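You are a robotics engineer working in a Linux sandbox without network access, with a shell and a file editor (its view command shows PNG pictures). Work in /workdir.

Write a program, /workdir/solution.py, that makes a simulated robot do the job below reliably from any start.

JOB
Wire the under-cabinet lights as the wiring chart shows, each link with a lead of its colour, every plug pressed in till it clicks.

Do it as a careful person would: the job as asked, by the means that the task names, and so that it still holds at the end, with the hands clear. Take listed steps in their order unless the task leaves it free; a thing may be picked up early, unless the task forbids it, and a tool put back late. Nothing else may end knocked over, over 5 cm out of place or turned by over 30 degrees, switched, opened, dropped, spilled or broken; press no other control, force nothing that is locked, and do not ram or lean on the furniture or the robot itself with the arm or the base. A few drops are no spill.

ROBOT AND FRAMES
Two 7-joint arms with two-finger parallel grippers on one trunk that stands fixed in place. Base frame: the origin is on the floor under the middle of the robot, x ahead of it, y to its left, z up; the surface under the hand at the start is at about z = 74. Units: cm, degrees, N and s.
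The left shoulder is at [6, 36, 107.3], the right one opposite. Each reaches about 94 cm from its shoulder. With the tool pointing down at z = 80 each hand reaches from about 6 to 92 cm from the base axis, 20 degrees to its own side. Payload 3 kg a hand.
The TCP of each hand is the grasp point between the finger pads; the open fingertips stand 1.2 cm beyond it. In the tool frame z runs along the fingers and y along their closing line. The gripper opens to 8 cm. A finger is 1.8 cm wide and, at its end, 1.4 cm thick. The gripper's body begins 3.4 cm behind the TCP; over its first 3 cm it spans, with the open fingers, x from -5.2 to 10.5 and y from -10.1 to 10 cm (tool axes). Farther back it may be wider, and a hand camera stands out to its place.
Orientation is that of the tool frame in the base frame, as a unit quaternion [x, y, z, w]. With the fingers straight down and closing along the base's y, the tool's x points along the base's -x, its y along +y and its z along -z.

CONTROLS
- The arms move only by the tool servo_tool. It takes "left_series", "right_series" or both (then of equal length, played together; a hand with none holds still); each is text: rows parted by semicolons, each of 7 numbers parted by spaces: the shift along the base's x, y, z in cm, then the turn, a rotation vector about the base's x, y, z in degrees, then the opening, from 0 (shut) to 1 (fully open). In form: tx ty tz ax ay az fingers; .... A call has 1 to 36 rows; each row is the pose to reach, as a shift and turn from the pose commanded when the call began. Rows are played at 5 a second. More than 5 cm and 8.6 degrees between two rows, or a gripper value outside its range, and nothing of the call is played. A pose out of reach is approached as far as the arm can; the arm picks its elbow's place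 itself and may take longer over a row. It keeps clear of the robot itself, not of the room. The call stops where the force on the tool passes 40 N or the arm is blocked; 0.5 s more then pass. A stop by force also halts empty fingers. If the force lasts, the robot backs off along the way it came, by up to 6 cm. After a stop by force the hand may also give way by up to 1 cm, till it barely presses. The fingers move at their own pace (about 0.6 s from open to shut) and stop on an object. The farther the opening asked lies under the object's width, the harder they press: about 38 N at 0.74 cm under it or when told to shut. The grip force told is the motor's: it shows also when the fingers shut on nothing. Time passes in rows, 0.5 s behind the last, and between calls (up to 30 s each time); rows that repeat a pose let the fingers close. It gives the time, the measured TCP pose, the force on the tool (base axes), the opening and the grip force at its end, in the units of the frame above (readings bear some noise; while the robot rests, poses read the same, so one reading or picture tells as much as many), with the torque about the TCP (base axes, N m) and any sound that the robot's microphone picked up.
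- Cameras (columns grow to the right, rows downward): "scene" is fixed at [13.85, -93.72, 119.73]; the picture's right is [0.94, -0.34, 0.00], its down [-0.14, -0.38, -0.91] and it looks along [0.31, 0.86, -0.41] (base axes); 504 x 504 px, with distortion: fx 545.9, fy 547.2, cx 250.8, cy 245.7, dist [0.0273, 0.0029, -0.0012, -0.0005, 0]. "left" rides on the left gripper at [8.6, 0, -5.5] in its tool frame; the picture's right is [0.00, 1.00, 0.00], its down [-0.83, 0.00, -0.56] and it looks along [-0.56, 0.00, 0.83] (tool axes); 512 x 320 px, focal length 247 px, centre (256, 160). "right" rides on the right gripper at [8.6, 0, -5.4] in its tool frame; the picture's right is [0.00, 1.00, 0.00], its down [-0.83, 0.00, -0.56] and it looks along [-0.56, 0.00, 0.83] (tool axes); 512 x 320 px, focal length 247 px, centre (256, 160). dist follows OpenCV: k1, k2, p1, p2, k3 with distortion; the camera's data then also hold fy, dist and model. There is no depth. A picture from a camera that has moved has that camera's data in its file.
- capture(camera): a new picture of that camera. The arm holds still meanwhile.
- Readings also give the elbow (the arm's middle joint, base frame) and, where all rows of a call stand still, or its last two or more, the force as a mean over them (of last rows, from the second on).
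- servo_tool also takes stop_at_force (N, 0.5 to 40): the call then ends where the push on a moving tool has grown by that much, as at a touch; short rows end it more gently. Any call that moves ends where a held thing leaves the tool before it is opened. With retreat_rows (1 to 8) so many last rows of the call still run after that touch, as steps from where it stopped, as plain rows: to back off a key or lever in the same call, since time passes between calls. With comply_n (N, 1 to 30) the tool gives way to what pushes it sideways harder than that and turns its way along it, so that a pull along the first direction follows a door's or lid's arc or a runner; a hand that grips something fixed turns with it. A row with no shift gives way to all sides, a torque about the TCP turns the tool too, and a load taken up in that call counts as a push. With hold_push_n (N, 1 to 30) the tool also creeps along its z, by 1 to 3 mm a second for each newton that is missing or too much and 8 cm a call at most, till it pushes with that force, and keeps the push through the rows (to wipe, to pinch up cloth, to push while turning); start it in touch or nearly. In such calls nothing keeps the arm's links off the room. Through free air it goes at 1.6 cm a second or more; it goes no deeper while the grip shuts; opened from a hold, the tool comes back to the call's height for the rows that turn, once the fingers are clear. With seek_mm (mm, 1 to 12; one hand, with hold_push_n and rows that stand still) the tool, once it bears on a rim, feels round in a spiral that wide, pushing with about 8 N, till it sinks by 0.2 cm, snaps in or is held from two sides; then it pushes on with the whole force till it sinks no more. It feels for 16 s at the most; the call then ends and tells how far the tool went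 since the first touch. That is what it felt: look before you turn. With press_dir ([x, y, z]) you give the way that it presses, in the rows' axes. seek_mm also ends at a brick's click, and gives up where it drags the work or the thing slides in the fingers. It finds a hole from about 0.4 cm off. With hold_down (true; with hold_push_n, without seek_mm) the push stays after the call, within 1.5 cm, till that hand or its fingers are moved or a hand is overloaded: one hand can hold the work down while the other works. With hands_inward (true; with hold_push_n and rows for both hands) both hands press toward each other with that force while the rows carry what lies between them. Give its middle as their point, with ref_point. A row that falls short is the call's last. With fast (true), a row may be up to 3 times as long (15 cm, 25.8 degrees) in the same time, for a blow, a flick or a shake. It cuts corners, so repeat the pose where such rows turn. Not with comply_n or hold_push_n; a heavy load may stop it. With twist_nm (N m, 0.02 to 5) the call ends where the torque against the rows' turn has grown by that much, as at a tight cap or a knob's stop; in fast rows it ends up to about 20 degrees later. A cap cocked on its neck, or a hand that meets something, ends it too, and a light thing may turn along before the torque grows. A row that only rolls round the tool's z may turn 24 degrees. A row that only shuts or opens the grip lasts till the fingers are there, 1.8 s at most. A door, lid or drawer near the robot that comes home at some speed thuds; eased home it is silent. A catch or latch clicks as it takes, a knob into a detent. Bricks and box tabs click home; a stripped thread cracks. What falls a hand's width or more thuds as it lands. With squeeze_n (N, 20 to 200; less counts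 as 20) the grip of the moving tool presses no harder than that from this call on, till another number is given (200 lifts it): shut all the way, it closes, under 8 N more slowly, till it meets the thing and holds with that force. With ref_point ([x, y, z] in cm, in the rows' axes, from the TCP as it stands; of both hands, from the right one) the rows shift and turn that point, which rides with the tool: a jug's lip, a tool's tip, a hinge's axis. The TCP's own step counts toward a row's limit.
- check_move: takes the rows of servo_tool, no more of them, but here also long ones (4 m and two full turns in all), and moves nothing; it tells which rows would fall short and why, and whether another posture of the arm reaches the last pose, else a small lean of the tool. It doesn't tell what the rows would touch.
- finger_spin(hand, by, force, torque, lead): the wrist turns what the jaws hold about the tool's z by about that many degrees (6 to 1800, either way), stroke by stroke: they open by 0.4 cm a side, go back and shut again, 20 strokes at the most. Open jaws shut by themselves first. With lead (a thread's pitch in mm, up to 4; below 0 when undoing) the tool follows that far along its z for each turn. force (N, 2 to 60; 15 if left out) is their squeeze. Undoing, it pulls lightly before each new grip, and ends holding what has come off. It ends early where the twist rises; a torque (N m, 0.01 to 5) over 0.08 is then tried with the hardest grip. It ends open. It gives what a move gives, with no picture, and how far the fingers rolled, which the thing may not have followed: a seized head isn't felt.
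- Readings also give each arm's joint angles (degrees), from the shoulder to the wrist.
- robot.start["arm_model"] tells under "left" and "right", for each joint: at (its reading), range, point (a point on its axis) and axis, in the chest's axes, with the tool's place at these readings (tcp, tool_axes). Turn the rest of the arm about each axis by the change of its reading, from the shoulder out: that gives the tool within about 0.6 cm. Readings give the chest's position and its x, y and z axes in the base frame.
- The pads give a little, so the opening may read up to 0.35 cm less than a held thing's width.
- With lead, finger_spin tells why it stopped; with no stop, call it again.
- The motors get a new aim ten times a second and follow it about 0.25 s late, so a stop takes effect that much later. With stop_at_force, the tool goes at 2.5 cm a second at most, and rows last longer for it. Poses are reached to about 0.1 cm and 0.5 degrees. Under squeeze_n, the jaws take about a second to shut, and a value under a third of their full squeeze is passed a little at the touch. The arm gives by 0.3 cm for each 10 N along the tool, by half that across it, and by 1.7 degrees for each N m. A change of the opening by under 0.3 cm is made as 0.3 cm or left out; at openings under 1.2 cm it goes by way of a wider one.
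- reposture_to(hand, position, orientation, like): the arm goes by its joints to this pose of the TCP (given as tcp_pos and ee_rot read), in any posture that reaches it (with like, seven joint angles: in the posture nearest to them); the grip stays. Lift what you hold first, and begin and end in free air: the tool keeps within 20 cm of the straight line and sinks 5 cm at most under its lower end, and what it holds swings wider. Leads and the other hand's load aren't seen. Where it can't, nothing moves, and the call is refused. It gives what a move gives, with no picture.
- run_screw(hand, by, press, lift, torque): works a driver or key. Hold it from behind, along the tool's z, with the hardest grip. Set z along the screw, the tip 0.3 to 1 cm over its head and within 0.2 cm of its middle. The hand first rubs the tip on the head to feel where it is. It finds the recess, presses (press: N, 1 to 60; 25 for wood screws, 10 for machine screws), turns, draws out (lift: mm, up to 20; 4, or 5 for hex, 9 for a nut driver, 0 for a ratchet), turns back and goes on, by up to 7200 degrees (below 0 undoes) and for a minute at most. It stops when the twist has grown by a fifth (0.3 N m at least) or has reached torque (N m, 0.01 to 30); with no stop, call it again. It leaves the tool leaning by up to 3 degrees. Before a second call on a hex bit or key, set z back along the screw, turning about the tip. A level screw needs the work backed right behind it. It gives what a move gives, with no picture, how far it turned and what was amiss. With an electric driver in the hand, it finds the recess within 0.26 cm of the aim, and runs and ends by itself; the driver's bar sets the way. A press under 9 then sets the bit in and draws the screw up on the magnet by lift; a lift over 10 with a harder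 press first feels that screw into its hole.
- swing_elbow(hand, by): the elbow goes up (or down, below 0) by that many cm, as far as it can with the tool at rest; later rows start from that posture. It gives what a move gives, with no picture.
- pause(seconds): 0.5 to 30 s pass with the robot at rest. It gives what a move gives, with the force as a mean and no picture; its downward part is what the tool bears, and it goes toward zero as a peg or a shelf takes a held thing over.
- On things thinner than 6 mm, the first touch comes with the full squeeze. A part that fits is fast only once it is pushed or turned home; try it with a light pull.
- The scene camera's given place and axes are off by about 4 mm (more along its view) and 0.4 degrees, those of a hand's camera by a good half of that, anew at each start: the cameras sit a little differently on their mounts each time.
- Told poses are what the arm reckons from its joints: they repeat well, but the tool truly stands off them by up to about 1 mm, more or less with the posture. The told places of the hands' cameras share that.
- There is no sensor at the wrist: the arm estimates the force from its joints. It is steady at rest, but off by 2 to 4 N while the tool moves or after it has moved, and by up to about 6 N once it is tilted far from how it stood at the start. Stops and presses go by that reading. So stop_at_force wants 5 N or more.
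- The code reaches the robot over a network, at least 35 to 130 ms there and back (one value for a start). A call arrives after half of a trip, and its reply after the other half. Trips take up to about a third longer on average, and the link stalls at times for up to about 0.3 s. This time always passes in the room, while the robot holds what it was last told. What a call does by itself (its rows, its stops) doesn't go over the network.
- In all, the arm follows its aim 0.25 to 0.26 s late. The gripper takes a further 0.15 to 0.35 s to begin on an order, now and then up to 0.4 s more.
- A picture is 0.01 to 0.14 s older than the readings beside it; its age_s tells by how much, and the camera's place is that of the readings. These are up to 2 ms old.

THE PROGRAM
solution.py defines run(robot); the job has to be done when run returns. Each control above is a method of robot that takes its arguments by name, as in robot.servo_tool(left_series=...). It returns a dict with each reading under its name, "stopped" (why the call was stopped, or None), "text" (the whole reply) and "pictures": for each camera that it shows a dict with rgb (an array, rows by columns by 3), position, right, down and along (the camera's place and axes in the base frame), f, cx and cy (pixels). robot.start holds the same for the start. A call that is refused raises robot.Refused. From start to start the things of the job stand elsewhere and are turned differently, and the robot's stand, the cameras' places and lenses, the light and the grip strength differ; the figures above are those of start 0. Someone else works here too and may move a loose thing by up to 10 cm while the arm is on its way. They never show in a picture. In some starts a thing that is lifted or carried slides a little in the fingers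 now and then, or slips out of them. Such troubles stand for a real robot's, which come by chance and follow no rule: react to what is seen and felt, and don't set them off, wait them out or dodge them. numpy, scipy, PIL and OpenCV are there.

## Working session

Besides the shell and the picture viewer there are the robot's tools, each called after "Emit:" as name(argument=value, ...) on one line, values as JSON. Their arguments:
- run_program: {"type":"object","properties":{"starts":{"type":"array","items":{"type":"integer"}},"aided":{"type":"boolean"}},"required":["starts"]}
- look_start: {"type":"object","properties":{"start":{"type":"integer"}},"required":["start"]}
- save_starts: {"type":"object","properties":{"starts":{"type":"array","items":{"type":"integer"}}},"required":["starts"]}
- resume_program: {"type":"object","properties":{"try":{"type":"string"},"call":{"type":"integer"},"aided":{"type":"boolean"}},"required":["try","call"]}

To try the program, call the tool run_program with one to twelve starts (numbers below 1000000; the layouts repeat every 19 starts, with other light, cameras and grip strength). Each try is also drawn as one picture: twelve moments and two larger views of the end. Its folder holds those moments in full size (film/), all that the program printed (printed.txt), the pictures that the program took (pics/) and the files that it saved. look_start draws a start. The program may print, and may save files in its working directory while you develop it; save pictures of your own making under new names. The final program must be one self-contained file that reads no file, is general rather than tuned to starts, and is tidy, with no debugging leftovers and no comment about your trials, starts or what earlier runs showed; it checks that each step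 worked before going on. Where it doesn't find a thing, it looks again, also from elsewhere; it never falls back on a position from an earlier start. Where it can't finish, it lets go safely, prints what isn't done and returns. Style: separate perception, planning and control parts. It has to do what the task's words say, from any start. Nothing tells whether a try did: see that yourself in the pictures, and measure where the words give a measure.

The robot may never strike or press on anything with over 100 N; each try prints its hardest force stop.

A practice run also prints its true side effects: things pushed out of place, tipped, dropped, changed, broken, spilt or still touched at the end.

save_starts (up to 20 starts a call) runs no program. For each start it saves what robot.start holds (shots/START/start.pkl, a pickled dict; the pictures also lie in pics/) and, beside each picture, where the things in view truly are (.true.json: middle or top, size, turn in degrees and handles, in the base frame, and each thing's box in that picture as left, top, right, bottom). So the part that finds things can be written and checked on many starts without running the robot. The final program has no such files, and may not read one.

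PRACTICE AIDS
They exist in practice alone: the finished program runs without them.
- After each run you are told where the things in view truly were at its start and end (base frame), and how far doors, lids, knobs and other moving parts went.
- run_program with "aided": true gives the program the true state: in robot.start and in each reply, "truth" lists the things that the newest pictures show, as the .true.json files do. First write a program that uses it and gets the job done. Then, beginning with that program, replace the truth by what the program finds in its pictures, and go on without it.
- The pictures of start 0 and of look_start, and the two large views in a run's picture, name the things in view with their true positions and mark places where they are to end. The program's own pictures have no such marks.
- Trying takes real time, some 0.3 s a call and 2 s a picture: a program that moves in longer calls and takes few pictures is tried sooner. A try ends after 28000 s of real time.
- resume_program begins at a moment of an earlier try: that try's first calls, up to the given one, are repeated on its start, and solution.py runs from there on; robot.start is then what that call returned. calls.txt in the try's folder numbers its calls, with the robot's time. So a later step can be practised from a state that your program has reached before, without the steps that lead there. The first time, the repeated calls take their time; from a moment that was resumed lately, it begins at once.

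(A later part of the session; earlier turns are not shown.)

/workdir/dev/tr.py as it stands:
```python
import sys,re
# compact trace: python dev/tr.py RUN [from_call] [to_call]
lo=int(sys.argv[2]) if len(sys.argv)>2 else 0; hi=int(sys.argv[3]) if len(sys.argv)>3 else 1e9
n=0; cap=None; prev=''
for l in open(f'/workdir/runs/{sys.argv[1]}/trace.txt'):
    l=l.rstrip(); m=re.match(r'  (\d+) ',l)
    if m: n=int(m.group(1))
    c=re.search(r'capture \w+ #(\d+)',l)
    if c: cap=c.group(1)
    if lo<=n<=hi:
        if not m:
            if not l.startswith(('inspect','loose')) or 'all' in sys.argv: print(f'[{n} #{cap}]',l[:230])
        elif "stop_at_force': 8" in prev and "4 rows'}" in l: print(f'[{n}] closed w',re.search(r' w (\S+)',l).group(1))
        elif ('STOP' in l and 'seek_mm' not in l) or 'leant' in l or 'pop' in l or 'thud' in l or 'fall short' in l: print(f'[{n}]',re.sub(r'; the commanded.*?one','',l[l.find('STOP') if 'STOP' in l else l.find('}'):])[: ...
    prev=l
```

```bash
cd /workdir && sed -n 1,330p dev/p4_job.py
```

```text
# ======================================================================================================
# The job
# ======================================================================================================

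def note(*words):
    pass


class Wiring:
    """Finds the board and the leads, and plugs one lead after the other in."""

    STEPS, PATIENCE = 60, 12        # at most so many steps in all, and so many in vain for one plug

    def __init__(self, robot):
        self.rig = Rig(robot)
        self.planner = Planner(self.rig.arms)
        self.board = None
        self.loose = []             # plugs last seen lying on the table
        self.survey_due = False     # whether they may have been moved since
        self.seated = {}            # socket -> plug
        self.failures = dict.fromkeys(COLOURS, 0)       # steps since a plug of each colour last went in
        self.setbacks = dict.fromkeys(COLOURS, 0)       # steps in a row that went wrong
        self.parked = set()
        self.inspection_due = False

    # ------------------------------------------------------------------------------------ getting about

    def obstacles(self, without=(), cords=()):
        def kept(plug):
            return all(plug.gap(other) > 1.2 for other in without)

        pairs = [(self.seated[a], self.seated[b]) for _, a, b in LINKS if {a, b} <= set(self.seated)]
        loose = list(filter(kept, self.loose))
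        return Obstacles(self.board, filter(kept, self.seated.values()), loose,
                         [cord_between(*pair) for pair in pairs + pair_up(loose)] + list(cords))

    def rise(self, hand):
        """Up to where the arm may swing freely; where the straight way is out of reach, toward the hand's own side."""
        self.unhook(hand)
        for share in (0.0, 0.4, 0.8):
            pose = self.rig.pose(hand)
            pose[:2, 3] += share * ([48.0, 15.0 * SIDE[hand]] - pose[:2, 3])
            if pose[2, 3] < GATE_Z - 3:
                self.rig.follow(hand, [at_height(pose, max(pose[2, 3], LOOSE_CARRY_Z)), gate_over(pose)])
            if self.rig.pose(hand)[2, 3] > LOOSE_CARRY_Z - 1:
                return
        raise Setback(f"the {hand} hand cannot rise")

    def unhook(self, hand):
        """Gently up from among the cords. A hand that catches on one goes down again and slips out another way."""
        start = self.rig.pose(hand)
        if start[2, 3] > LOOSE_CARRY_Z - 1:
            return
        for aside in ((0, 0, 0), (-9, 0, 0), (-3, 7, 0), (-3, -7, 0), (9, 0, 0)):
            pose = start @ make_pose(aside, np.eye(3))
            pose = at_height(pose, max(pose[2, 3], start[2, 3]))
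            stopped = self.rig.follow(hand, [pose, at_height(pose, GATE_Z - 5)], step=1.5, stop_at_force=12)
            if "force" not in (stopped or ""):
                return
            note("HOOKED", aside)
            self.rig.follow(hand, [at_height(self.rig.pose(hand), start[2, 3]), start], step=1.5, stop_at_force=12)

    def park(self, hand):
        if hand not in self.parked:
            self.rise(hand)
            place = make_pose([32.0, 62.0 * SIDE[hand], GATE_Z + 6], turn("z", 45 * SIDE[hand]) @ DOWN)
            self.rig.reposture(hand, place, [-45.0, -25.0, 0.0, 140.0, 0.0, 60.0, 0.0])
            self.parked.add(hand)

    def enter(self, entry, path, obstacles):
        """Bring a hand to its gate, with the other one parked. Tells whether it can follow a path from there."""
        rig, hand = self.rig, entry.hand
        self.park(HANDS[1 - HANDS.index(hand)])
        self.rise(hand)
        self.parked.discard(hand)
        try:
            rig.reposture(hand, entry.gate, entry.joints, halvings=1)
        except Setback:
            return False
        rig.opening[hand] = FULL_WIDTH
        return (self.planner.can_follow(hand, rig.joints(hand), [entry.gate, *path], obstacles)
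                and rig.in_reach(hand, path))

    def look(self, poses, hands=HANDS):
        """Pictures from those of the viewpoints that are in reach."""
        obstacles, views = self.obstacles(), []
        for entry in self.planner.tours(sorted(hands, key=self.parked.__contains__), poses, obstacles):
            if self.enter(entry, poses, obstacles):
                for pose in poses:
                    self.rig.go(entry.hand, [pose])
                    views.append(self.rig.view(entry.hand))
                return views
        half = len(poses) // 2
        return self.look(poses[:half], hands) + self.look(poses[half:], hands) if half else []

    # ------------------------------------------------------------------------------------ finding things

    def locate_board(self):
        """Find the board, fit it to its sockets with both hands' cameras, and note the leads before it."""
        overviews = []
        for attempt, y in enumerate((0.0, -20.0, 20.0, -8.0, 8.0)):
            self.park("left")
            self.rise("right")
            self.parked.discard("right")
            lookout = make_pose([42.0, y, GATE_Z], turn("y", -10) @ DOWN)
            self.rig.reposture("right", lookout, [35, 10, 0, 125, 0, 60, 35])
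            overviews.append(self.rig.view("right"))
            self.board = find_board(overviews)
            if self.board:
                self.planner.variety = 0.5 * attempt
                views = [view for hand in HANDS[::-1] for view in
                         self.look(self.socket_viewpoints(SIDE[hand]) + self.table_viewpoints(SIDE[hand]), [hand])]
                self.board = refine_board(self.board, views, self.rig.mounts)
            if self.board:
                return self.note_loose(views)
        raise Setback("the board and its sockets are not to be seen")

    def socket_viewpoints(self, side):
        middle, end = (4.0, 15.0) if side > 0 else (-14.0, -27.0)
        at, nearer = self.board.point, self.planner.chance(1)[0]
        return [viewpoint(at((7, middle, 4)), -35 * side, 60 + 5 * nearer, 22 - nearer),
                viewpoint(at((8, middle + 4 * side, 4)), 0, 80, 23 - nearer),
                viewpoint(at((7, end, 4)), 35 * side, 62 + 5 * nearer, 21 - nearer)]

    def table_viewpoints(self, side):
        shift = self.planner.chance(2) * [3, -4]
        return [viewpoint(self.board.point((-14 + shift[0], (y + shift[1]) * side, 0)), 0, elevation, 34)
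                for y, elevation in ((33, 82), (11, 70))]

    def board_viewpoints(self, side):
        return [viewpoint(self.board.point((5, y * side, 5)), azimuth * side, elevation, 27)
                for y, azimuth, elevation in ((27, 25, 42), (20, -25, 50), (3, 20, 38))]

    def note_loose(self, views, around=None):
        """Note the plugs that lie on the worktop, or on the part of it around a place."""
        low, high = to_outer(self.board.pose, standing_box(WORKTOP))
        if around is not None:
            low, high = np.maximum(low, around - 11), np.minimum(high, around + 11)
        if (high - low)[:2].min() > 2:
            found = [plug for colour in COLOURS for plug in find_plugs(views, self.board, colour, low, high, True)]
            self.loose = distinct([plug for plug in found if plug.score > 0.68]
                                  + [plug for plug in self.loose if box_distance(plug.centre, low, high) > 0])
        note("loose", [(p.colour, p.centre[:2].round(1).tolist(), round(float(p.score), 2)) for p in self.loose])

    def survey(self):
        views = [view for side in (-1, 1) for view in self.look(self.table_viewpoints(side))]
        self.note_loose(views)
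        self.survey_due = False
        return views

    def free_plugs(self, views, colour, low, high):
        """The plugs of a colour within a box, in any pose, that are not in a socket."""
        obstacles = self.obstacles()

        def free(plug):
            return obstacles.distance(plug.centre[None], obstacles.boxes)[0] > 0.15 and all(
                np.linalg.norm((plug.centre - other.centre) / [1.3, 1.3, 4.0]) > 1 for other in self.seated.values())

        low = np.r_[low[:2], self.board.place[2] + 0.4]
        plugs = [plug for plug in find_plugs(views, self.board, colour, low, high, False)
                 if plug.score > 0.62 and free(plug)]
        plugs = distinct([refine_plug(views, self.board, plug, False) for plug in plugs[:8]])
        note("free", [(to_inner(self.board.pose, [p.centre])[0].round(1).tolist(), p.axis.round(2).tolist(), round(p.roll), round(p.score, 2)) for p in plugs if p.score > 0.5])
        return [plug for plug in plugs if credit(plug) > 0.67 and free(plug)]

    def look_around(self, colour, target, lift):
        """The free plugs of a colour around a place, and pictures of them, taken from above the cords' arches."""
        bearing, views = self.planner.jitter(10), []
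        for angles in (((-50, 52), (0, 45), (50, 52), (0, 80)), ((-75, 68), (0, 92), (75, 68), (0, 110))):
            if len(views) < 3:
                views += self.look([viewpoint(target, azimuth + bearing, elevation, 22 + elevation / 10 + lift)
                                    for azimuth, elevation in angles])
        if len(views) < 2:
            return [], views
        self.note_loose(views, target)
        return self.free_plugs(views, colour, target - [14, 16, 0], target + [14, 16, 8]), views

    def leads_unplugged(self, colour):
        return sum(link[0] == colour and not self.taken(link) for link in LINKS)

    def resting_leads(self, colour):
        """The loose leads of a colour, each with the number of others that lie on it."""
        leads = pair_up(self.loose)
        return [(lead, sum(covers(other, lead) for other in leads)) for lead in leads if lead[0].colour == colour]

    def find_tethered(self, colour, socket):
        """The free plug of the lead whose other plug sits in this socket, or None, its cord, and pictures of it."""
        seated, alone = self.seated[socket], not self.leads_unplugged(colour)
        for offset, lift in (((-6.0, 0.0, -2.5), 0.0), ((2.0, 0.0, 0.0), 1.0)):
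            plugs, views = self.look_around(colour, self.board.point(np.add(SOCKETS[socket], offset)), lift)
            for plug in sorted(plugs, key=credit, reverse=True):
                cord = trace_cord(views, self.board, plug)
                if alone and plug.gap(seated) < CORD_LENGTH or hangs_on(plug, cord, seated):
                    return plug, cord[5:] if leads_to(cord, seated) else tether(seated, plug), views
        return None, None, []

    def find_stray(self, colour, views, known):
        """Up to two plugs of a lead that does not lie as leads at rest do, and pictures that show them."""
        def stray(plugs):
            return [plug for plug in plugs if all(plug.gap(other) > 1.2 for other in known)]

        views = views + [view for side in (-1, 1) for view in self.look(self.board_viewpoints(side))]
        low, high = to_outer(self.board.pose, [(WORKTOP[0], WORKTOP[2], 0), (CHART_FOOT + 3, WORKTOP[3], 10)])
        lying = [plug for plug in self.loose if plug.colour == colour]
        for guess in distinct(stray(self.free_plugs(views, colour, low, high) + lying))[:4]:
            plugs, views = self.look_around(colour, guess.centre, 2.0 * (guess.centre[0] > self.board.place[0]))
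            if stray(plugs):
                return sorted(stray(plugs), key=guess.gap)[:2], views
        return [], []

    def find_loose(self, colour, socket):
        """Plugs of an unplugged lead, each facing the way its cord bends, and pictures of them. A stray comes first."""
        random = self.planner.random.random
        views = self.survey() if self.survey_due or not self.resting_leads(colour) else []
        leads = self.resting_leads(colour)
        doubted = views and self.planner.variety * random() > 0.8
        if not leads or doubted or views and len(leads) < self.leads_unplugged(colour) and random() < 0.7:
            known = [] if doubted else [plug for lead, _ in leads for plug in lead]
            plugs, views = self.find_stray(colour, views, known)
            cords = [trace_cord(views, self.board, plug) for plug in plugs]
            if plugs:
                return [plug.facing(cord[15] - cord[4]) for plug, cord in zip(plugs, cords)], views
        if not leads:
            raise Setback(f"no loose {colour} lead is to be seen")
        costs = [np.linalg.norm((lead[0].centre + lead[1].centre) / 2 - self.board.socket(socket)) / 30 + 2 * covered
                 for lead, covered in leads]
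        (one, other), _ = leads[np.argmin(costs + 2 * self.planner.chance(len(leads)))]
        return [one.facing(other.centre - one.centre), other.facing(one.centre - other.centre)], []

    def inspect(self):
        """Look at the sockets, and forget the plugs that are not in them."""
        views = [view for side in (-1, 1) for view in self.look(self.board_viewpoints(side))]
        self.inspection_due = False
        self.seated = {socket: plug for socket, plug in self.seated.items() if not is_missing(views, self.board, plug)}
        note("inspect", len(views), list(self.seated))

    # ------------------------------------------------------------------------------------ handling a plug

    def approach(self, transfers):
        """Bring a hand over its plug, in the best way that the arm can follow. Gives that way, or None."""
        obstacles = self.obstacles()
        for transfer in cheapest_first(transfers)[:8]:
            if self.enter(transfer.entry, [transfer.hover, transfer.frame @ transfer.grip, *transfer.carry], obstacles):
                note("transfer", transfer.entry.hand, round(transfer.entry.cost, 2), "slant", round(np.degrees(np.arctan2(-transfer.grip[0, 2], transfer.grip[2, 2]))), "offset", transfer.grip[0, 3], "droll", round(float(np.degrees(np.arccos(np.clip(transfer.frame[:3, 1] @ transfer.plug.frame()[:3, 1], -1, 1))))), "grasp z", transfer.hover[:3, 2].round(2), "end z", transfer.carry[-1][:3, 2].round(2), len(transfers), "goal y", transfer.goal.frame()[:3, 1].round(2), "lean", round(np.degrees(np.arccos(np.clip(-(transfer.home @ np.linalg.inv(transfer.grip))[2, 2], -1, 1)))))
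                self.rig.go(transfer.entry.hand, [transfer.hover])
                return transfer
        return None

    def aim(self, transfer, views):
        """The plug's frame after a last look from the hand that is to take it."""
        plug, newest = transfer.plug, self.rig.view(transfer.entry.hand)
        seen = confirm_plug(views + [newest], self.board, plug)
        score, seen_from = plug_scores([newest], self.board, seen.colour, seen.centre, seen.axis)
        note("hover", seen.centre - plug.centre, seen.axis - plug.axis, round(seen.score, 2), round(float(score), 2), round(float(seen_from), 2))
        note_truth(seen)
        if score < 0.45 and (seen_from > 0.6 or not views):
            raise Setback("the plug is no longer where it was")
        closing = unit(transfer.frame[:3, 1] - seen.axis * (transfer.frame[:3, 1] @ seen.axis))
        return make_pose(seen.at(0), np.c_[np.cross(closing, seen.axis), closing, seen.axis])

    def grasp(self, hand, frame, grip):
        """Shut the fingers on what lies in this frame."""
        rig, tool = self.rig, frame @ grip
        rig.opening[hand] = APPROACH_WIDTH
        rig.go(hand, [backed_off(frame, tool, distance) for distance in (6.0, 3.0)], step=2.0)
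        rig.follow(hand, [tool], step=0.5, stop_at_force=8)
        if pose_gap(rig.pose(hand), tool)[0] > 0.6:
            raise Setback("something is in the fingers' way")
        rig.set_fingers(hand, 0.0)

    def check_hold(self, hand):
        if not self.rig.holds_plug(hand):
            raise Setback("the fingers hold no plug")

    def push_anew(self, hand, pose, force):
        """Grip a plug that stands in its socket anew, which frees it of side loads, and push it down with a force."""
        rig = self.rig
        rig.set_fingers(hand, RELEASE_WIDTH)
        rig.follow(hand, [pose], step=0.2, angle=1.0, stop_at_force=12)
        if pose_gap(rig.pose(hand), pose)[0] > 0.25:
            rig.follow(hand, [pose], step=0.2, angle=1.0, stop_at_force=12)
        rig.set_fingers(hand, 0.0)
        if rig.holds_plug(hand):
            rig.follow(hand, [shifted(pose, -3.4 * UP)], step=0.12, stop_at_force=force)
        note("regrip", (self.rig.pose(hand)[:3, 3] - pose[:3, 3]).round(2), self.rig.sounds.count("snap"))

    def press_home(self, transfer):
        """Feel for the socket, press the plug in till it clicks, and then once more: it clicks just short of home.

        A plug that leans would jam or twist under a firm push, so it is first drawn upright in the socket's mouth.
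        """
        rig, hand, snaps = self.rig, transfer.entry.hand, self.rig.sounds.count("snap")

        def clicked():
            return rig.sounds.count("snap") > snaps

        sank = rig.seek(hand, 12 if transfer.leans else 25)
        note("seek", (rig.pose(hand)[:3, 3] - transfer.home[:3, 3]).round(2), "turned", pose_gap(rig.pose(hand), transfer.home)[1].round(1), "w", rig.width(hand), sank, clicked())
        if not sank and not clicked():
            raise Setback("the plug does not find its socket")
        if transfer.leans and not clicked():
            upright = at_height(transfer.near_home(-0.2, 0.0), rig.pose(hand)[2, 3] - 0.3)
            rig.follow(hand, [upright, shifted(upright, -2.8 * UP)], step=0.12, stop_at_force=32)
            note("righted", (rig.pose(hand)[:3, 3] - transfer.home[:3, 3]).round(2), clicked())
        for deeper in (0.15, 0.35, 0.0):
            if not clicked():
                self.check_hold(hand)
                self.push_anew(hand, transfer.near_home(deeper, 0.75), 34)
        if not clicked():
            raise Setback("the plug does not go home")
        self.push_anew(hand, transfer.near_home(0.15, 0.3), 22)

    def put_back(self, hand, way):
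        """Carry a held plug back along the way that it came."""
        way = subdivide([way[0], *way], 1.0, 6.0)
        distance, angle = pose_gap(self.rig.pose(hand), np.array(way))
        back = way[np.argmin(distance + angle / 10)::-1]
        if len(back) < 3 or not self.rig.follow(hand, back[:-2], step=2.5):
            self.rig.follow(hand, back[-2:], step=0.5, stop_at_force=8)

    def let_go(self, hand, grip):
        rig = self.rig
        rig.set_fingers(hand, max(RELEASE_WIDTH, rig.width(hand) + 0.6))
        pose = rig.pose(hand)
        frame = pose @ np.linalg.inv(grip)
        rig.follow(hand, [backed_off(frame, pose, 2.0), backed_off(frame, pose, 6.0)], step=1.5, stop_at_force=12)
        self.rise(hand)

    def plug_in(self, transfer, frame, socket):
```

```bash
cd /workdir && sed -n 330,490p dev/p4_job.py; python dev/tr.py 051_start105
```

```text
    def plug_in(self, transfer, frame, socket):
        """Take the plug in this frame to a socket and press it in, or else put it back. The hand ends clear."""
        rig, hand, way = self.rig, transfer.entry.hand, []
        try:
            self.grasp(hand, frame, transfer.grip)
            self.check_hold(hand)
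            way = [rig.pose(hand), shifted(rig.pose(hand), 2.0 * UP), *transfer.carry[1:]]
            rig.go(hand, way[1:2], step=0.4)
            self.check_hold(hand)
            self.loose = [plug for plug in self.loose if plug.gap(transfer.plug) > 1.2]
            self.seated.pop(socket, None)
            rig.go(hand, way[2:], step=2.5)
            self.check_hold(hand)
            dev_view(self.rig, hand)
            self.press_home(transfer)
            self.seated[socket] = transfer.goal
        except Setback:
            if way and rig.holds_plug(hand):
                self.put_back(hand, way)
            raise
        finally:
            self.let_go(hand, transfer.grip)

    # ------------------------------------------------------------------------------------ mending a bad lie

    def lay_out(self, plug):
        """Lift a loose lead by its cord and draw it out in free room before the board."""
        self.survey_due = True
        _, views = self.look_around(plug.colour, plug.at(RELIEF_END + 4) * [1, 1, 0] + plug.centre[2] * UP, 0.0)
        cord = trace_cord(views, self.board, plug)
        note("LAY OUT", to_inner(self.board.pose, cord[::4]).round(1).tolist())
        own = [other for other in self.loose if other.colour == plug.colour and other.gap(plug) < 8]
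        obstacles = self.obstacles(own)
        transfer = self.approach(self.planner.lay_downs(plug, cord, obstacles))
        if not transfer:
            raise Setback("no way is found to take the lead")
        hand = transfer.entry.hand
        try:
            self.grasp(hand, shifted(transfer.frame, -0.4 * UP), transfer.grip)
            self.rig.go(hand, transfer.carry, step=2.0)
        finally:
            self.let_go(hand, transfer.grip)

    def reseat(self, socket, free):
        """Pull a lead's only seated plug, lift the lead and plug it in again, so that its free plug lands anew."""
        seated, self.inspection_due = self.seated[socket], True
        if free:
            seated = seated.facing(unit((free.centre - seated.centre) * [1, 1, 0]) + 0.5 * seated.frame()[:3, 1])
        free = free or Plug(seated.colour, seated.centre + 7 * seated.frame()[:3, 1] - 4 * UP, seated.axis)
        note("RESEAT", seated.frame()[:3, 1].round(2))
        at_plug, at_socket = self.obstacles([seated, free], [tether(seated, free)[4:]]), self.obstacles([seated, free])
        transfer = self.approach(self.planner.transfers(seated, socket, at_plug, at_socket, False))
        if not transfer:
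            raise Setback("no way is found to take the lead")
        self.plug_in(transfer, transfer.frame, socket)
        self.loose = [plug for plug in self.loose if plug.gap(free) > 1.2]

    # ------------------------------------------------------------------------------------ the links

    def taken(self, link):
        return [socket for socket in link[1:] if socket in self.seated]

    def open_links(self):
        return [link for link in LINKS if len(self.taken(link)) < 2]

    def begin_link(self, colour, socket):
        """Bring a plug of an unplugged lead into a socket, or else lay that lead out where this can be done."""
        plugs, views = self.find_loose(colour, socket)
        transfer = self.setbacks[colour] % 4 != 3 and self.approach(
            [transfer for plug in plugs for transfer in
             self.planner.transfers(plug, socket, self.obstacles([plug]), self.obstacles(plugs), False)])
        if transfer:
            self.plug_in(transfer, self.aim(transfer, views), socket)
            self.loose = [plug for plug in self.loose if all(plug.gap(taken) > 1.2 for taken in plugs)]
        else:
            self.lay_out(plugs[0])

    def approach_tethered(self, plug, cord, socket):
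        at_plug, at_socket = self.obstacles([plug], [cord]), self.obstacles([plug])
        return self.approach(self.planner.transfers(plug, socket, at_plug, at_socket, True))

    def finish_link(self, colour, taken, empty):
        """Bring the free plug of a half-done link into its socket, if need be by way of a rest, or let it land anew."""
        plug, cord, views = self.find_tethered(colour, taken)
        note_truth(plug) if plug else None
        if plug and self.setbacks[colour] % 4 != 3:
            transfer = self.approach_tethered(plug, cord, empty)
            if transfer:
                return self.plug_in(transfer, self.aim(transfer, views), empty)
            rest = next((socket for socket in RESTS.get(empty, ()) if socket not in self.seated), None)
            if rest and (plug.axis[2] > -0.35 or self.failures[colour] > 0):
                transfer = self.approach_tethered(plug, cord, rest)
            if transfer:
                note("REST")
                self.plug_in(transfer, self.aim(transfer, views), rest)
                plug = self.seated.pop(rest)
                transfer = self.approach_tethered(plug, tether(self.seated[taken], plug), empty)
                if not transfer:
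                    raise Setback("no way is found to take the plug from its rest")
                return self.plug_in(transfer, transfer.frame, empty)
        self.reseat(taken, plug)

    def next_link(self):
        """The link to work on. A half-done one comes first, so that the plugs of like leads are not mixed up."""
        def urgency(link):
            covered = min((covered for _, covered in self.resting_leads(link[0])), default=1)
            return 2 * self.failures[link[0]] // self.PATIENCE, not self.taken(link), covered

        links = [link for link in self.open_links() if self.failures[link[0]] < self.PATIENCE]
        return min(links, key=urgency, default=None)

    def advance(self, link):
        """Do the next step of a link. Each failure varies the next plan more."""
        colour, taken, before, pops = link[0], self.taken(link), len(self.seated), self.rig.sounds.count("pop")
        self.planner.variety = min(0.4 * self.failures[colour], 2.0)
        note("=====", link, self.failures[colour])
        try:
            if taken:
                self.finish_link(colour, taken[0], link[2] if taken[0] == link[1] else link[1])
            else:
                self.begin_link(colour, link[1])
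            self.setbacks[colour] = 0
        except Setback as setback:
            self.setbacks[colour] += 1
            self.survey_due = True
            print(f"The {colour} link needs another try: {setback}.")
            note("SETBACK", setback)
            dev_scene(self.rig)
        self.inspection_due |= self.rig.sounds.count("pop") > pops
        self.failures[colour] = 0 if len(self.seated) > before else self.failures[colour] + 1

    def work(self):
        try:
            self.locate_board()
            for _ in range(self.STEPS):
                if self.inspection_due or not self.next_link():
                    self.inspect()
                if not self.next_link():
                    break
                self.advance(self.next_link())
        except Setback as setback:
            print(setback)
        for hand in HANDS:
            try:
                self.park(hand)
            except Setback as setback:
                print(setback)
        for colour, first, second in self.open_links():
            print(f"Not done: the {colour} link between {first} and {second}.")


def run(robot):
    Wiring(robot).work()
[14 #3] ===== ('white', 'hub 2', 'range IN') 1
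[25 #7] free [([-4.1, -12.4, 0.6], [1.0, -0.09, 0.0], 1, 0.99), ([-6.7, -4.5, 1.0], [-0.79, 0.6, -0.12], 23, 0.96), ([-3.6, -7.9, 0.6], [1.0, -0.06, 0.01], 4, 0.82)]
[25 #7] truth white barrel plug [58.5, -3.5, 75.0] yaw 68.0 tilt 84 | err [ 0.04 -0.04 -0.01] mine az 143 tilt 83
[28 #7] transfer left 2.69 slant -75 offset -0.93 droll 0 grasp z [-0.11  0.08 -0.99] end z [ 0.91  0.33 -0.26] 52 goal y [ 0.34 -0.94  0.  ] lean 0
[29 #7] REST
[30 #8] hover [ 0.06  0.06 -0.32] [-0.01 -0.    0.12] 0.94 0.95 1.0
[30 #8] truth white barrel plug [58.5, -3.5, 75.0] yaw 68.0 tilt 84 | err [ 0.1   0.02 -0.34] mine az 143 tilt 90
[31 #8]     near [58.5, -3.5, 75.0] yaw 68.0 tilt 84 in tool [-0.14 -0.    3.78]
[32 #8]     near [58.5, -3.4, 75.0] yaw 67.0 tilt 84 in tool [-0.72  0.04  1.01]
[32 #8]     near [61.4, -6.9, 75.0] yaw -95.0 tilt 104 in tool [ 3.54  1.12 -0.14]
[33 #8]     near [58.6, -3.5, 75.1] yaw 150.0 tilt 83 in tool [-0.6  -0.04  0.87]
[33 #8]     near [61.7, -6.8, 75.0] yaw -105.0 tilt 105 in tool [ 3.74  0.75 -0.18]
[34 #8]     near [58.6, -3.4, 76.9] yaw 152.0 tilt 83 in tool [-0.6  -0.    0.91]
[34 #8]     near [61.9, -6.7, 74.6] yaw -98.0 tilt 90 in tool [4.45 0.69 1.93]
[35 #8]     near [68.8, -5.8, 82.5] yaw -159.0 tilt 6 in tool [-0.6  -0.02  0.92]
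[36 #9]     near [68.8, -5.8, 82.5] yaw -159.0 tilt 6 in tool [-0.6  -0.02  0.92]
[37 #9]     near [68.7, -5.9, 80.0] yaw -159.0 tilt 6 in tool [-0.59 -0.02  0.8 ]
[37 #9]     near [68.9, -1.6, 79.8] yaw 0.0 tilt 1 in tool [-0.36 -3.98  2.47]
[37 #9] seek [ 0.02 -0.09  0.26] turned 0.7 w 1.21 True True
[38 #9]     near [68.8, -5.8, 80.0] yaw -160.0 tilt 3 in tool [-0.56 -0.06  0.93]
[38 #9]     near [68.9, -1.6, 79.8] yaw 0.0 tilt 1 in tool [-0.36 -3.97  2.47]
[39 #9]     near [68.8, -5.8, 80.0] yaw -160.0 tilt 3 in tool [-0.58 -0.03  0.72]
[39 #9]     near [68.9, -1.6, 79.8] yaw 0.0 tilt 1 in tool [-0.4  -3.94  2.26]
[40 #9]     near [68.8, -5.8, 80.0] yaw -160.0 tilt 3 in tool [-0.6  -0.05  0.73]
[40 #9]     near [68.9, -1.6, 79.8] yaw 0.0 tilt 1 in tool [-0.41 -3.96  2.28]
[41] STOP stopped in row 12 (left hand): the force on the tool changed by as much as was asked; the commanded pose now lies on the row's line, as far along as the tool got
[41 #9]     near [68.8, -5.8, 79.9] yaw -160.0 tilt 3 in tool [-0.61 -0.07  0.71]
[41 #9]     near [68.9, -1.6, 79.8] yaw 0.0 tilt 1 in tool [-0.32 -3.98  2.22]
[41 #9] regrip [ 0.08 -0.06 -0.14] 1
[42 #9]     near [68.8, -5.8, 79.9] yaw -160.0 tilt 3 in tool [-0.61 -0.02  0.66]
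[42 #9]     near [68.9, -1.6, 79.8] yaw 0.0 tilt 1 in tool [-0.32 -3.93  2.17]
[47 #9] transfer left 2.44 slant 34 offset 0.75 droll 180 grasp z [ 0.53  0.19 -0.83] end z [ 0.56  0.   -0.83] 54 goal y [-0. -1.  0.] lean 0
[49 #9]     near [68.8, -5.8, 79.9] yaw -160.0 tilt 3 in tool [-1.54  0.    3.53]
[50 #9]     near [68.8, -5.8, 79.9] yaw -160.0 tilt 3 in tool [-0.12 -0.02  0.82]
[50 #9]     near [68.9, -1.6, 79.8] yaw 0.0 tilt 1 in tool [-1.34  3.9   1.73]
[51 #9]     near [68.8, -5.8, 79.9] yaw -161.0 tilt 2 in tool [-0.09  0.03  0.83]
[51 #9]     near [68.9, -1.6, 79.8] yaw 0.0 tilt 1 in tool [-1.32  3.94  1.74]
[52] } t=268/157 [68.28, -5.97, 82.53] w 1.3 F [0.2, 0.1, -0.8] q [-97, -72, 123, 88, 40, 32, 47]  heard: pop
[52 #9]     near [68.8, -5.8, 81.9] yaw -161.0 tilt 2 in tool [-0.1  -0.02  0.83]
[53 #9]     near [76.8, -6.0, 82.1] yaw 179.0 tilt 3 in tool [-0.12  0.02  0.87]
[54 #10]     near [76.8, -6.0, 82.1] yaw 179.0 tilt 3 in tool [-0.12  0.02  0.87]
[55 #10]     near [76.8, -6.0, 79.5] yaw 179.0 tilt 4 in tool [-0.16  0.05  0.85]
[55 #10] seek [-0.04 -0.09  0.19] turned 1.6 w 1.3 True False
[56 #10]     near [76.8, -6.0, 79.5] yaw 179.0 tilt 3 in tool [-0.09  0.08  0.74]
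[57 #10]     near [76.8, -6.0, 79.5] yaw 179.0 tilt 3 in tool [ 0.26 -0.02  1.21]
[58 #10]     near [76.8, -6.0, 79.5] yaw 179.0 tilt 3 in tool [0.27 0.   1.23]
[59] STOP stopped in row 20 (left hand): the force on the tool changed by as much as was asked; the commanded pose now lies on the row's line, as far along as the tool got
[59 #10]     near [76.8, -6.0, 79.5] yaw -180.0 tilt 4 in tool [0.2  0.08 1.19]
[59 #10] regrip [-0.08 -0.12 -0.07] 1
[60 #10]     near [76.8, -6.0, 79.5] yaw 180.0 tilt 3 in tool [0.19 0.08 1.19]
[61 #10]     near [76.8, -6.1, 79.5] yaw 180.0 tilt 3 in tool [ 0.28 -0.16  1.01]
[62 #10]     near [76.8, -6.0, 79.5] yaw 180.0 tilt 3 in tool [0.25 0.02 1.06]
[63] STOP stopped in row 19 (left hand): the force on the tool changed by as much as was asked; the commanded pose now lies on the row's line, as far along as the tool got
[63 #10]     near [76.8, -6.0, 79.5] yaw -180.0 tilt 3 in tool [0.25 0.05 1.  ]
[63 #10] regrip [-0.12 -0.09 -0.19] 1
[64 #10]     near [76.8, -6.0, 79.5] yaw 180.0 tilt 3 in tool [0.25 0.05 1.02]
[65 #10]     near [76.8, -6.0, 79.5] yaw 180.0 tilt 3 in tool [ 0.18 -0.15  1.05]
[66 #10]     near [76.8, -6.0, 79.5] yaw 180.0 tilt 3 in tool [ 0.14 -0.07  1.3 ]
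[67 #10]     near [76.8, -6.0, 79.5] yaw 180.0 tilt 3 in tool [ 0.16 -0.02  1.34]
[68] STOP stopped in row 19 (left hand): the force on the tool changed by as much as was asked; the commanded pose now lies on the row's line, as far along as the tool got
[68 #10]     near [76.8, -6.0, 79.5] yaw -180.0 tilt 4 in tool [0.09 0.05 1.3 ]
[68 #10] regrip [-0.08 -0.09 -0.04] 1
[69 #10]     near [69.0, -5.6, 81.1] yaw -160.0 tilt 1 in tool [0.14 0.04 1.36]
[69 #10]     near [69.0, -1.6, 79.8] yaw 1.0 tilt 2 in tool [-0.29  3.81  3.18]
[70] STOP stopped in row 4 (left hand): the force on the tool changed by as much as was asked; the commanded pose now lies on the row's line, as far along as the tool got
[70 #10]     near [68.9, -5.8, 80.0] yaw -160.0 tilt 1 in tool [0.14 0.   1.32]
[70 #10]     near [69.0, -1.6, 79.8] yaw 1.0 tilt 2 in tool [-1.04  3.92  2.3 ]
[71 #10]     near [68.9, -5.8, 80.0] yaw -160.0 tilt 1 in tool [ 0.15 -0.01  1.32]
[71 #10]     near [69.0, -1.6, 79.8] yaw 1.0 tilt 2 in tool [-1.04  3.91  2.3 ]
[74 #10] SETBACK the plug does not go home
[95 #17] ===== ('white', 'hub 2', 'range IN') 2
[107 #21] free [([-4.1, -12.4, 0.7], [1.0, -0.08, 0.02], 1, 0.99), ([-3.2, -7.7, 0.7], [0.99, -0.14, 0.01], 3, 0.99), ([3.7, -6.8, 6.0], [0.01, -0.0, -1.0], 152, 0.85)]
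[107 #21] truth white barrel plug [68.9, -5.8, 80.0] yaw -160.0 tilt 1 | err [-0.05 -0.03  0.07] mine az -5 tilt 0
[110 #21] transfer left 3.05 slant 42 offset 0.93 droll 180 grasp z [ 0.53  0.41 -0.74] end z [ 0.53  0.19 -0.83] 35 goal y [ 0.34 -0.94  0.  ] lean 8
[112 #22] hover [-0.03  0.01  0.08] [ 0.03 -0.02  0.  ] 0.71 0.45 1.0
[112 #22] truth white barrel plug [68.9, -5.8, 80.0] yaw -160.0 tilt 1 | err [-0.08 -0.02  0.15] mine az -27 tilt 2
[113 #22]     near [68.9, -5.8, 80.0] yaw -160.0 tilt 1 in tool [-1.47 -0.06  4.1 ]
[114 #22]     near [68.9, -5.8, 80.0] yaw -160.0 tilt 1 in tool [-0.2  -0.01  1.25]
[114 #22]     near [69.0, -1.6, 79.8] yaw 1.0 tilt 2 in tool [-2.1   3.24  3.13]
[115 #22]     near [68.9, -5.7, 80.0] yaw -138.0 tilt 4 in tool [-0.25  0.08  1.29]
[115 #22]     near [69.0, -1.6, 79.8] yaw 1.0 tilt 2 in tool [-2.12  3.23  3.15]
[116 #22]     near [68.9, -5.7, 82.0] yaw -140.0 tilt 5 in tool [-0.23  0.07  1.33]
[117 #22]     near [77.4, -5.8, 81.8] yaw -159.0 tilt 14 in tool [-0.18  0.04  1.37]
[118 #23]     near [77.4, -5.8, 81.9] yaw -159.0 tilt 14 in tool [-0.23  0.04  1.29]
[119 #23]     near [77.1, -5.9, 79.7] yaw -163.0 tilt 7 in tool [-0.33  0.05  1.31]
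[119 #23] seek [0.06 0.05 0.7 ] turned 2.8 w 1.24 True False
[120] STOP stopped in row 20 (left hand): the force on the tool passed its limit at 42 N (the readings are from after the stop)
[120 #23]     near [77.1, -5.9, 79.5] yaw -160.0 tilt 6 in tool [-0.42  0.1   1.21]
[120 #23] righted [ 0.07 -0.07  0.34] False
[121 #23]     near [77.0, -6.0, 79.5] yaw -159.0 tilt 1 in tool [-0.3   0.03  1.15]
[122 #23]     near [76.9, -6.0, 79.5] yaw -159.0 tilt 1 in tool [0.03 0.1  1.19]
[123 #23]     near [76.9, -6.0, 79.5] yaw -160.0 tilt 1 in tool [0.07 0.01 1.14]
[124] STOP stopped in row 21 (left hand): the force on the tool changed by as much as was asked; the commanded pose now lies on the row's line, as far along as the tool got hea
[124 #23]     near [76.9, -6.0, 79.2] yaw -160.0 tilt 1 in tool [0.08 0.07 1.24]
[124 #23] regrip [ 0.09 -0.06 -0.39] 2
[125 #23]     near [76.9, -6.0, 79.2] yaw -160.0 tilt 1 in tool [0.08 0.06 1.25]
[126 #23]     near [76.9, -6.0, 79.2] yaw -160.0 tilt 1 in tool [0.06 0.02 1.12]
[127 #23]     near [76.9, -6.0, 79.2] yaw -161.0 tilt 1 in tool [0.02 0.05 1.03]
[128] STOP stopped in row 13 (left hand): the force on the tool changed by as much as was asked; the commanded pose now lies on the row's line, as far along as the tool got
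[128 #23]     near [76.9, -6.0, 79.2] yaw -161.0 tilt 0 in tool [-0.01  0.06  1.02]
[128 #23] regrip [ 0.13 -0.02 -0.17] 2
[129 #23]     near [76.9, -6.0, 79.2] yaw -161.0 tilt 0 in tool [-0.12 -0.02  1.  ]
[132 #23] ===== ('white', 'hub 1', 'sink IN') 0
[150 #27] transfer left 2.62 slant 46 offset 0.93 droll 180 grasp z [ 0.57 -0.4  -0.72] end z [ 0.36 -0.62 -0.69] 103 goal y [-0.87 -0.5   0.  ] lean 0
[152 #28] hover [-0.09 -0.04 -0.  ] [-0. -0.  0.] 0.99 0.99 1.0
[152 #28] truth white barrel plug [58.7, -30.4, 74.6] yaw -125.0 tilt 90 | err [0.14 0.02 0.06] mine az -35 tilt 90
[153 #28]     near [58.7, -30.4, 74.6] yaw -125.0 tilt 90 in tool [-1.4   0.1   3.96]
[154 #28]     near [61.3, -26.7, 74.6] yaw -125.0 tilt 90 in tool [-0.23 -4.41  1.09]
[154 #28]     near [58.7, -30.4, 74.6] yaw -125.0 tilt 90 in tool [-0.22  0.11  1.11]
[155 #28]     near [61.3, -26.7, 74.6] yaw -125.0 tilt 90 in tool [-0.26 -4.46  1.11]
[155 #28]     near [58.8, -30.3, 74.7] yaw -125.0 tilt 90 in tool [-0.13 -0.08  1.06]
[156 #28]     near [58.8, -30.3, 76.7] yaw -125.0 tilt 90 in tool [-0.2  -0.08  1.04]
[157 #28]     near [62.6, 0.0, 95.3] yaw 21.0 tilt 11 in tool [-0.06 -0.01  1.05]
[158 #28]     near [68.9, 2.8, 82.5] yaw 29.0 tilt 1 in tool [-0.04 -0.02  1.07]
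[159 #29]     near [68.9, 2.8, 82.5] yaw 29.0 tilt 1 in tool [-0.04 -0.02  1.07]
[160 #29]     near [68.9, 2.7, 79.9] yaw 29.0 tilt 3 in tool [-0.16  0.05  1.03]
[160 #29] seek [-0.08 -0.   -0.03] turned 1.7 w 1.21 True True
[161 #29]     near [68.9, 2.7, 79.9] yaw 29.0 tilt 3 in tool [-0.16  0.05  1.03]
[162 #29]     near [68.8, -1.6, 79.9] yaw 2.0 tilt 2 in tool [-2.37 -2.3   3.74]
[162 #29]     near [68.9, 2.7, 79.9] yaw 29.0 tilt 3 in tool [ 0.17 -0.05  1.1 ]
[163 #29]     near [68.8, -1.6, 79.9] yaw 2.0 tilt 2 in tool [-2.3  -2.26  3.74]
[163 #29]     near [68.9, 2.7, 79.9] yaw 29.0 tilt 2 in tool [ 0.23 -0.01  1.09]
[164] STOP stopped in row 11 (left hand): the force on the tool changed by as much as was asked; the commanded pose now lies on the row's line, as far along as the tool got
[164 #29]     near [68.8, -1.6, 79.9] yaw 2.0 tilt 2 in tool [-2.32 -2.25  3.73]
[164 #29]     near [68.9, 2.7, 79.9] yaw 29.0 tilt 2 in tool [ 0.21 -0.01  1.08]
[164 #29] regrip [ 0.01 -0.05 -0.01] 3
[165 #29]     near [68.8, -1.6, 79.9] yaw 2.0 tilt 2 in tool [-2.35 -2.29  3.73]
[165 #29]     near [68.9, 2.7, 79.9] yaw 29.0 tilt 2 in tool [ 0.19 -0.05  1.08]
```

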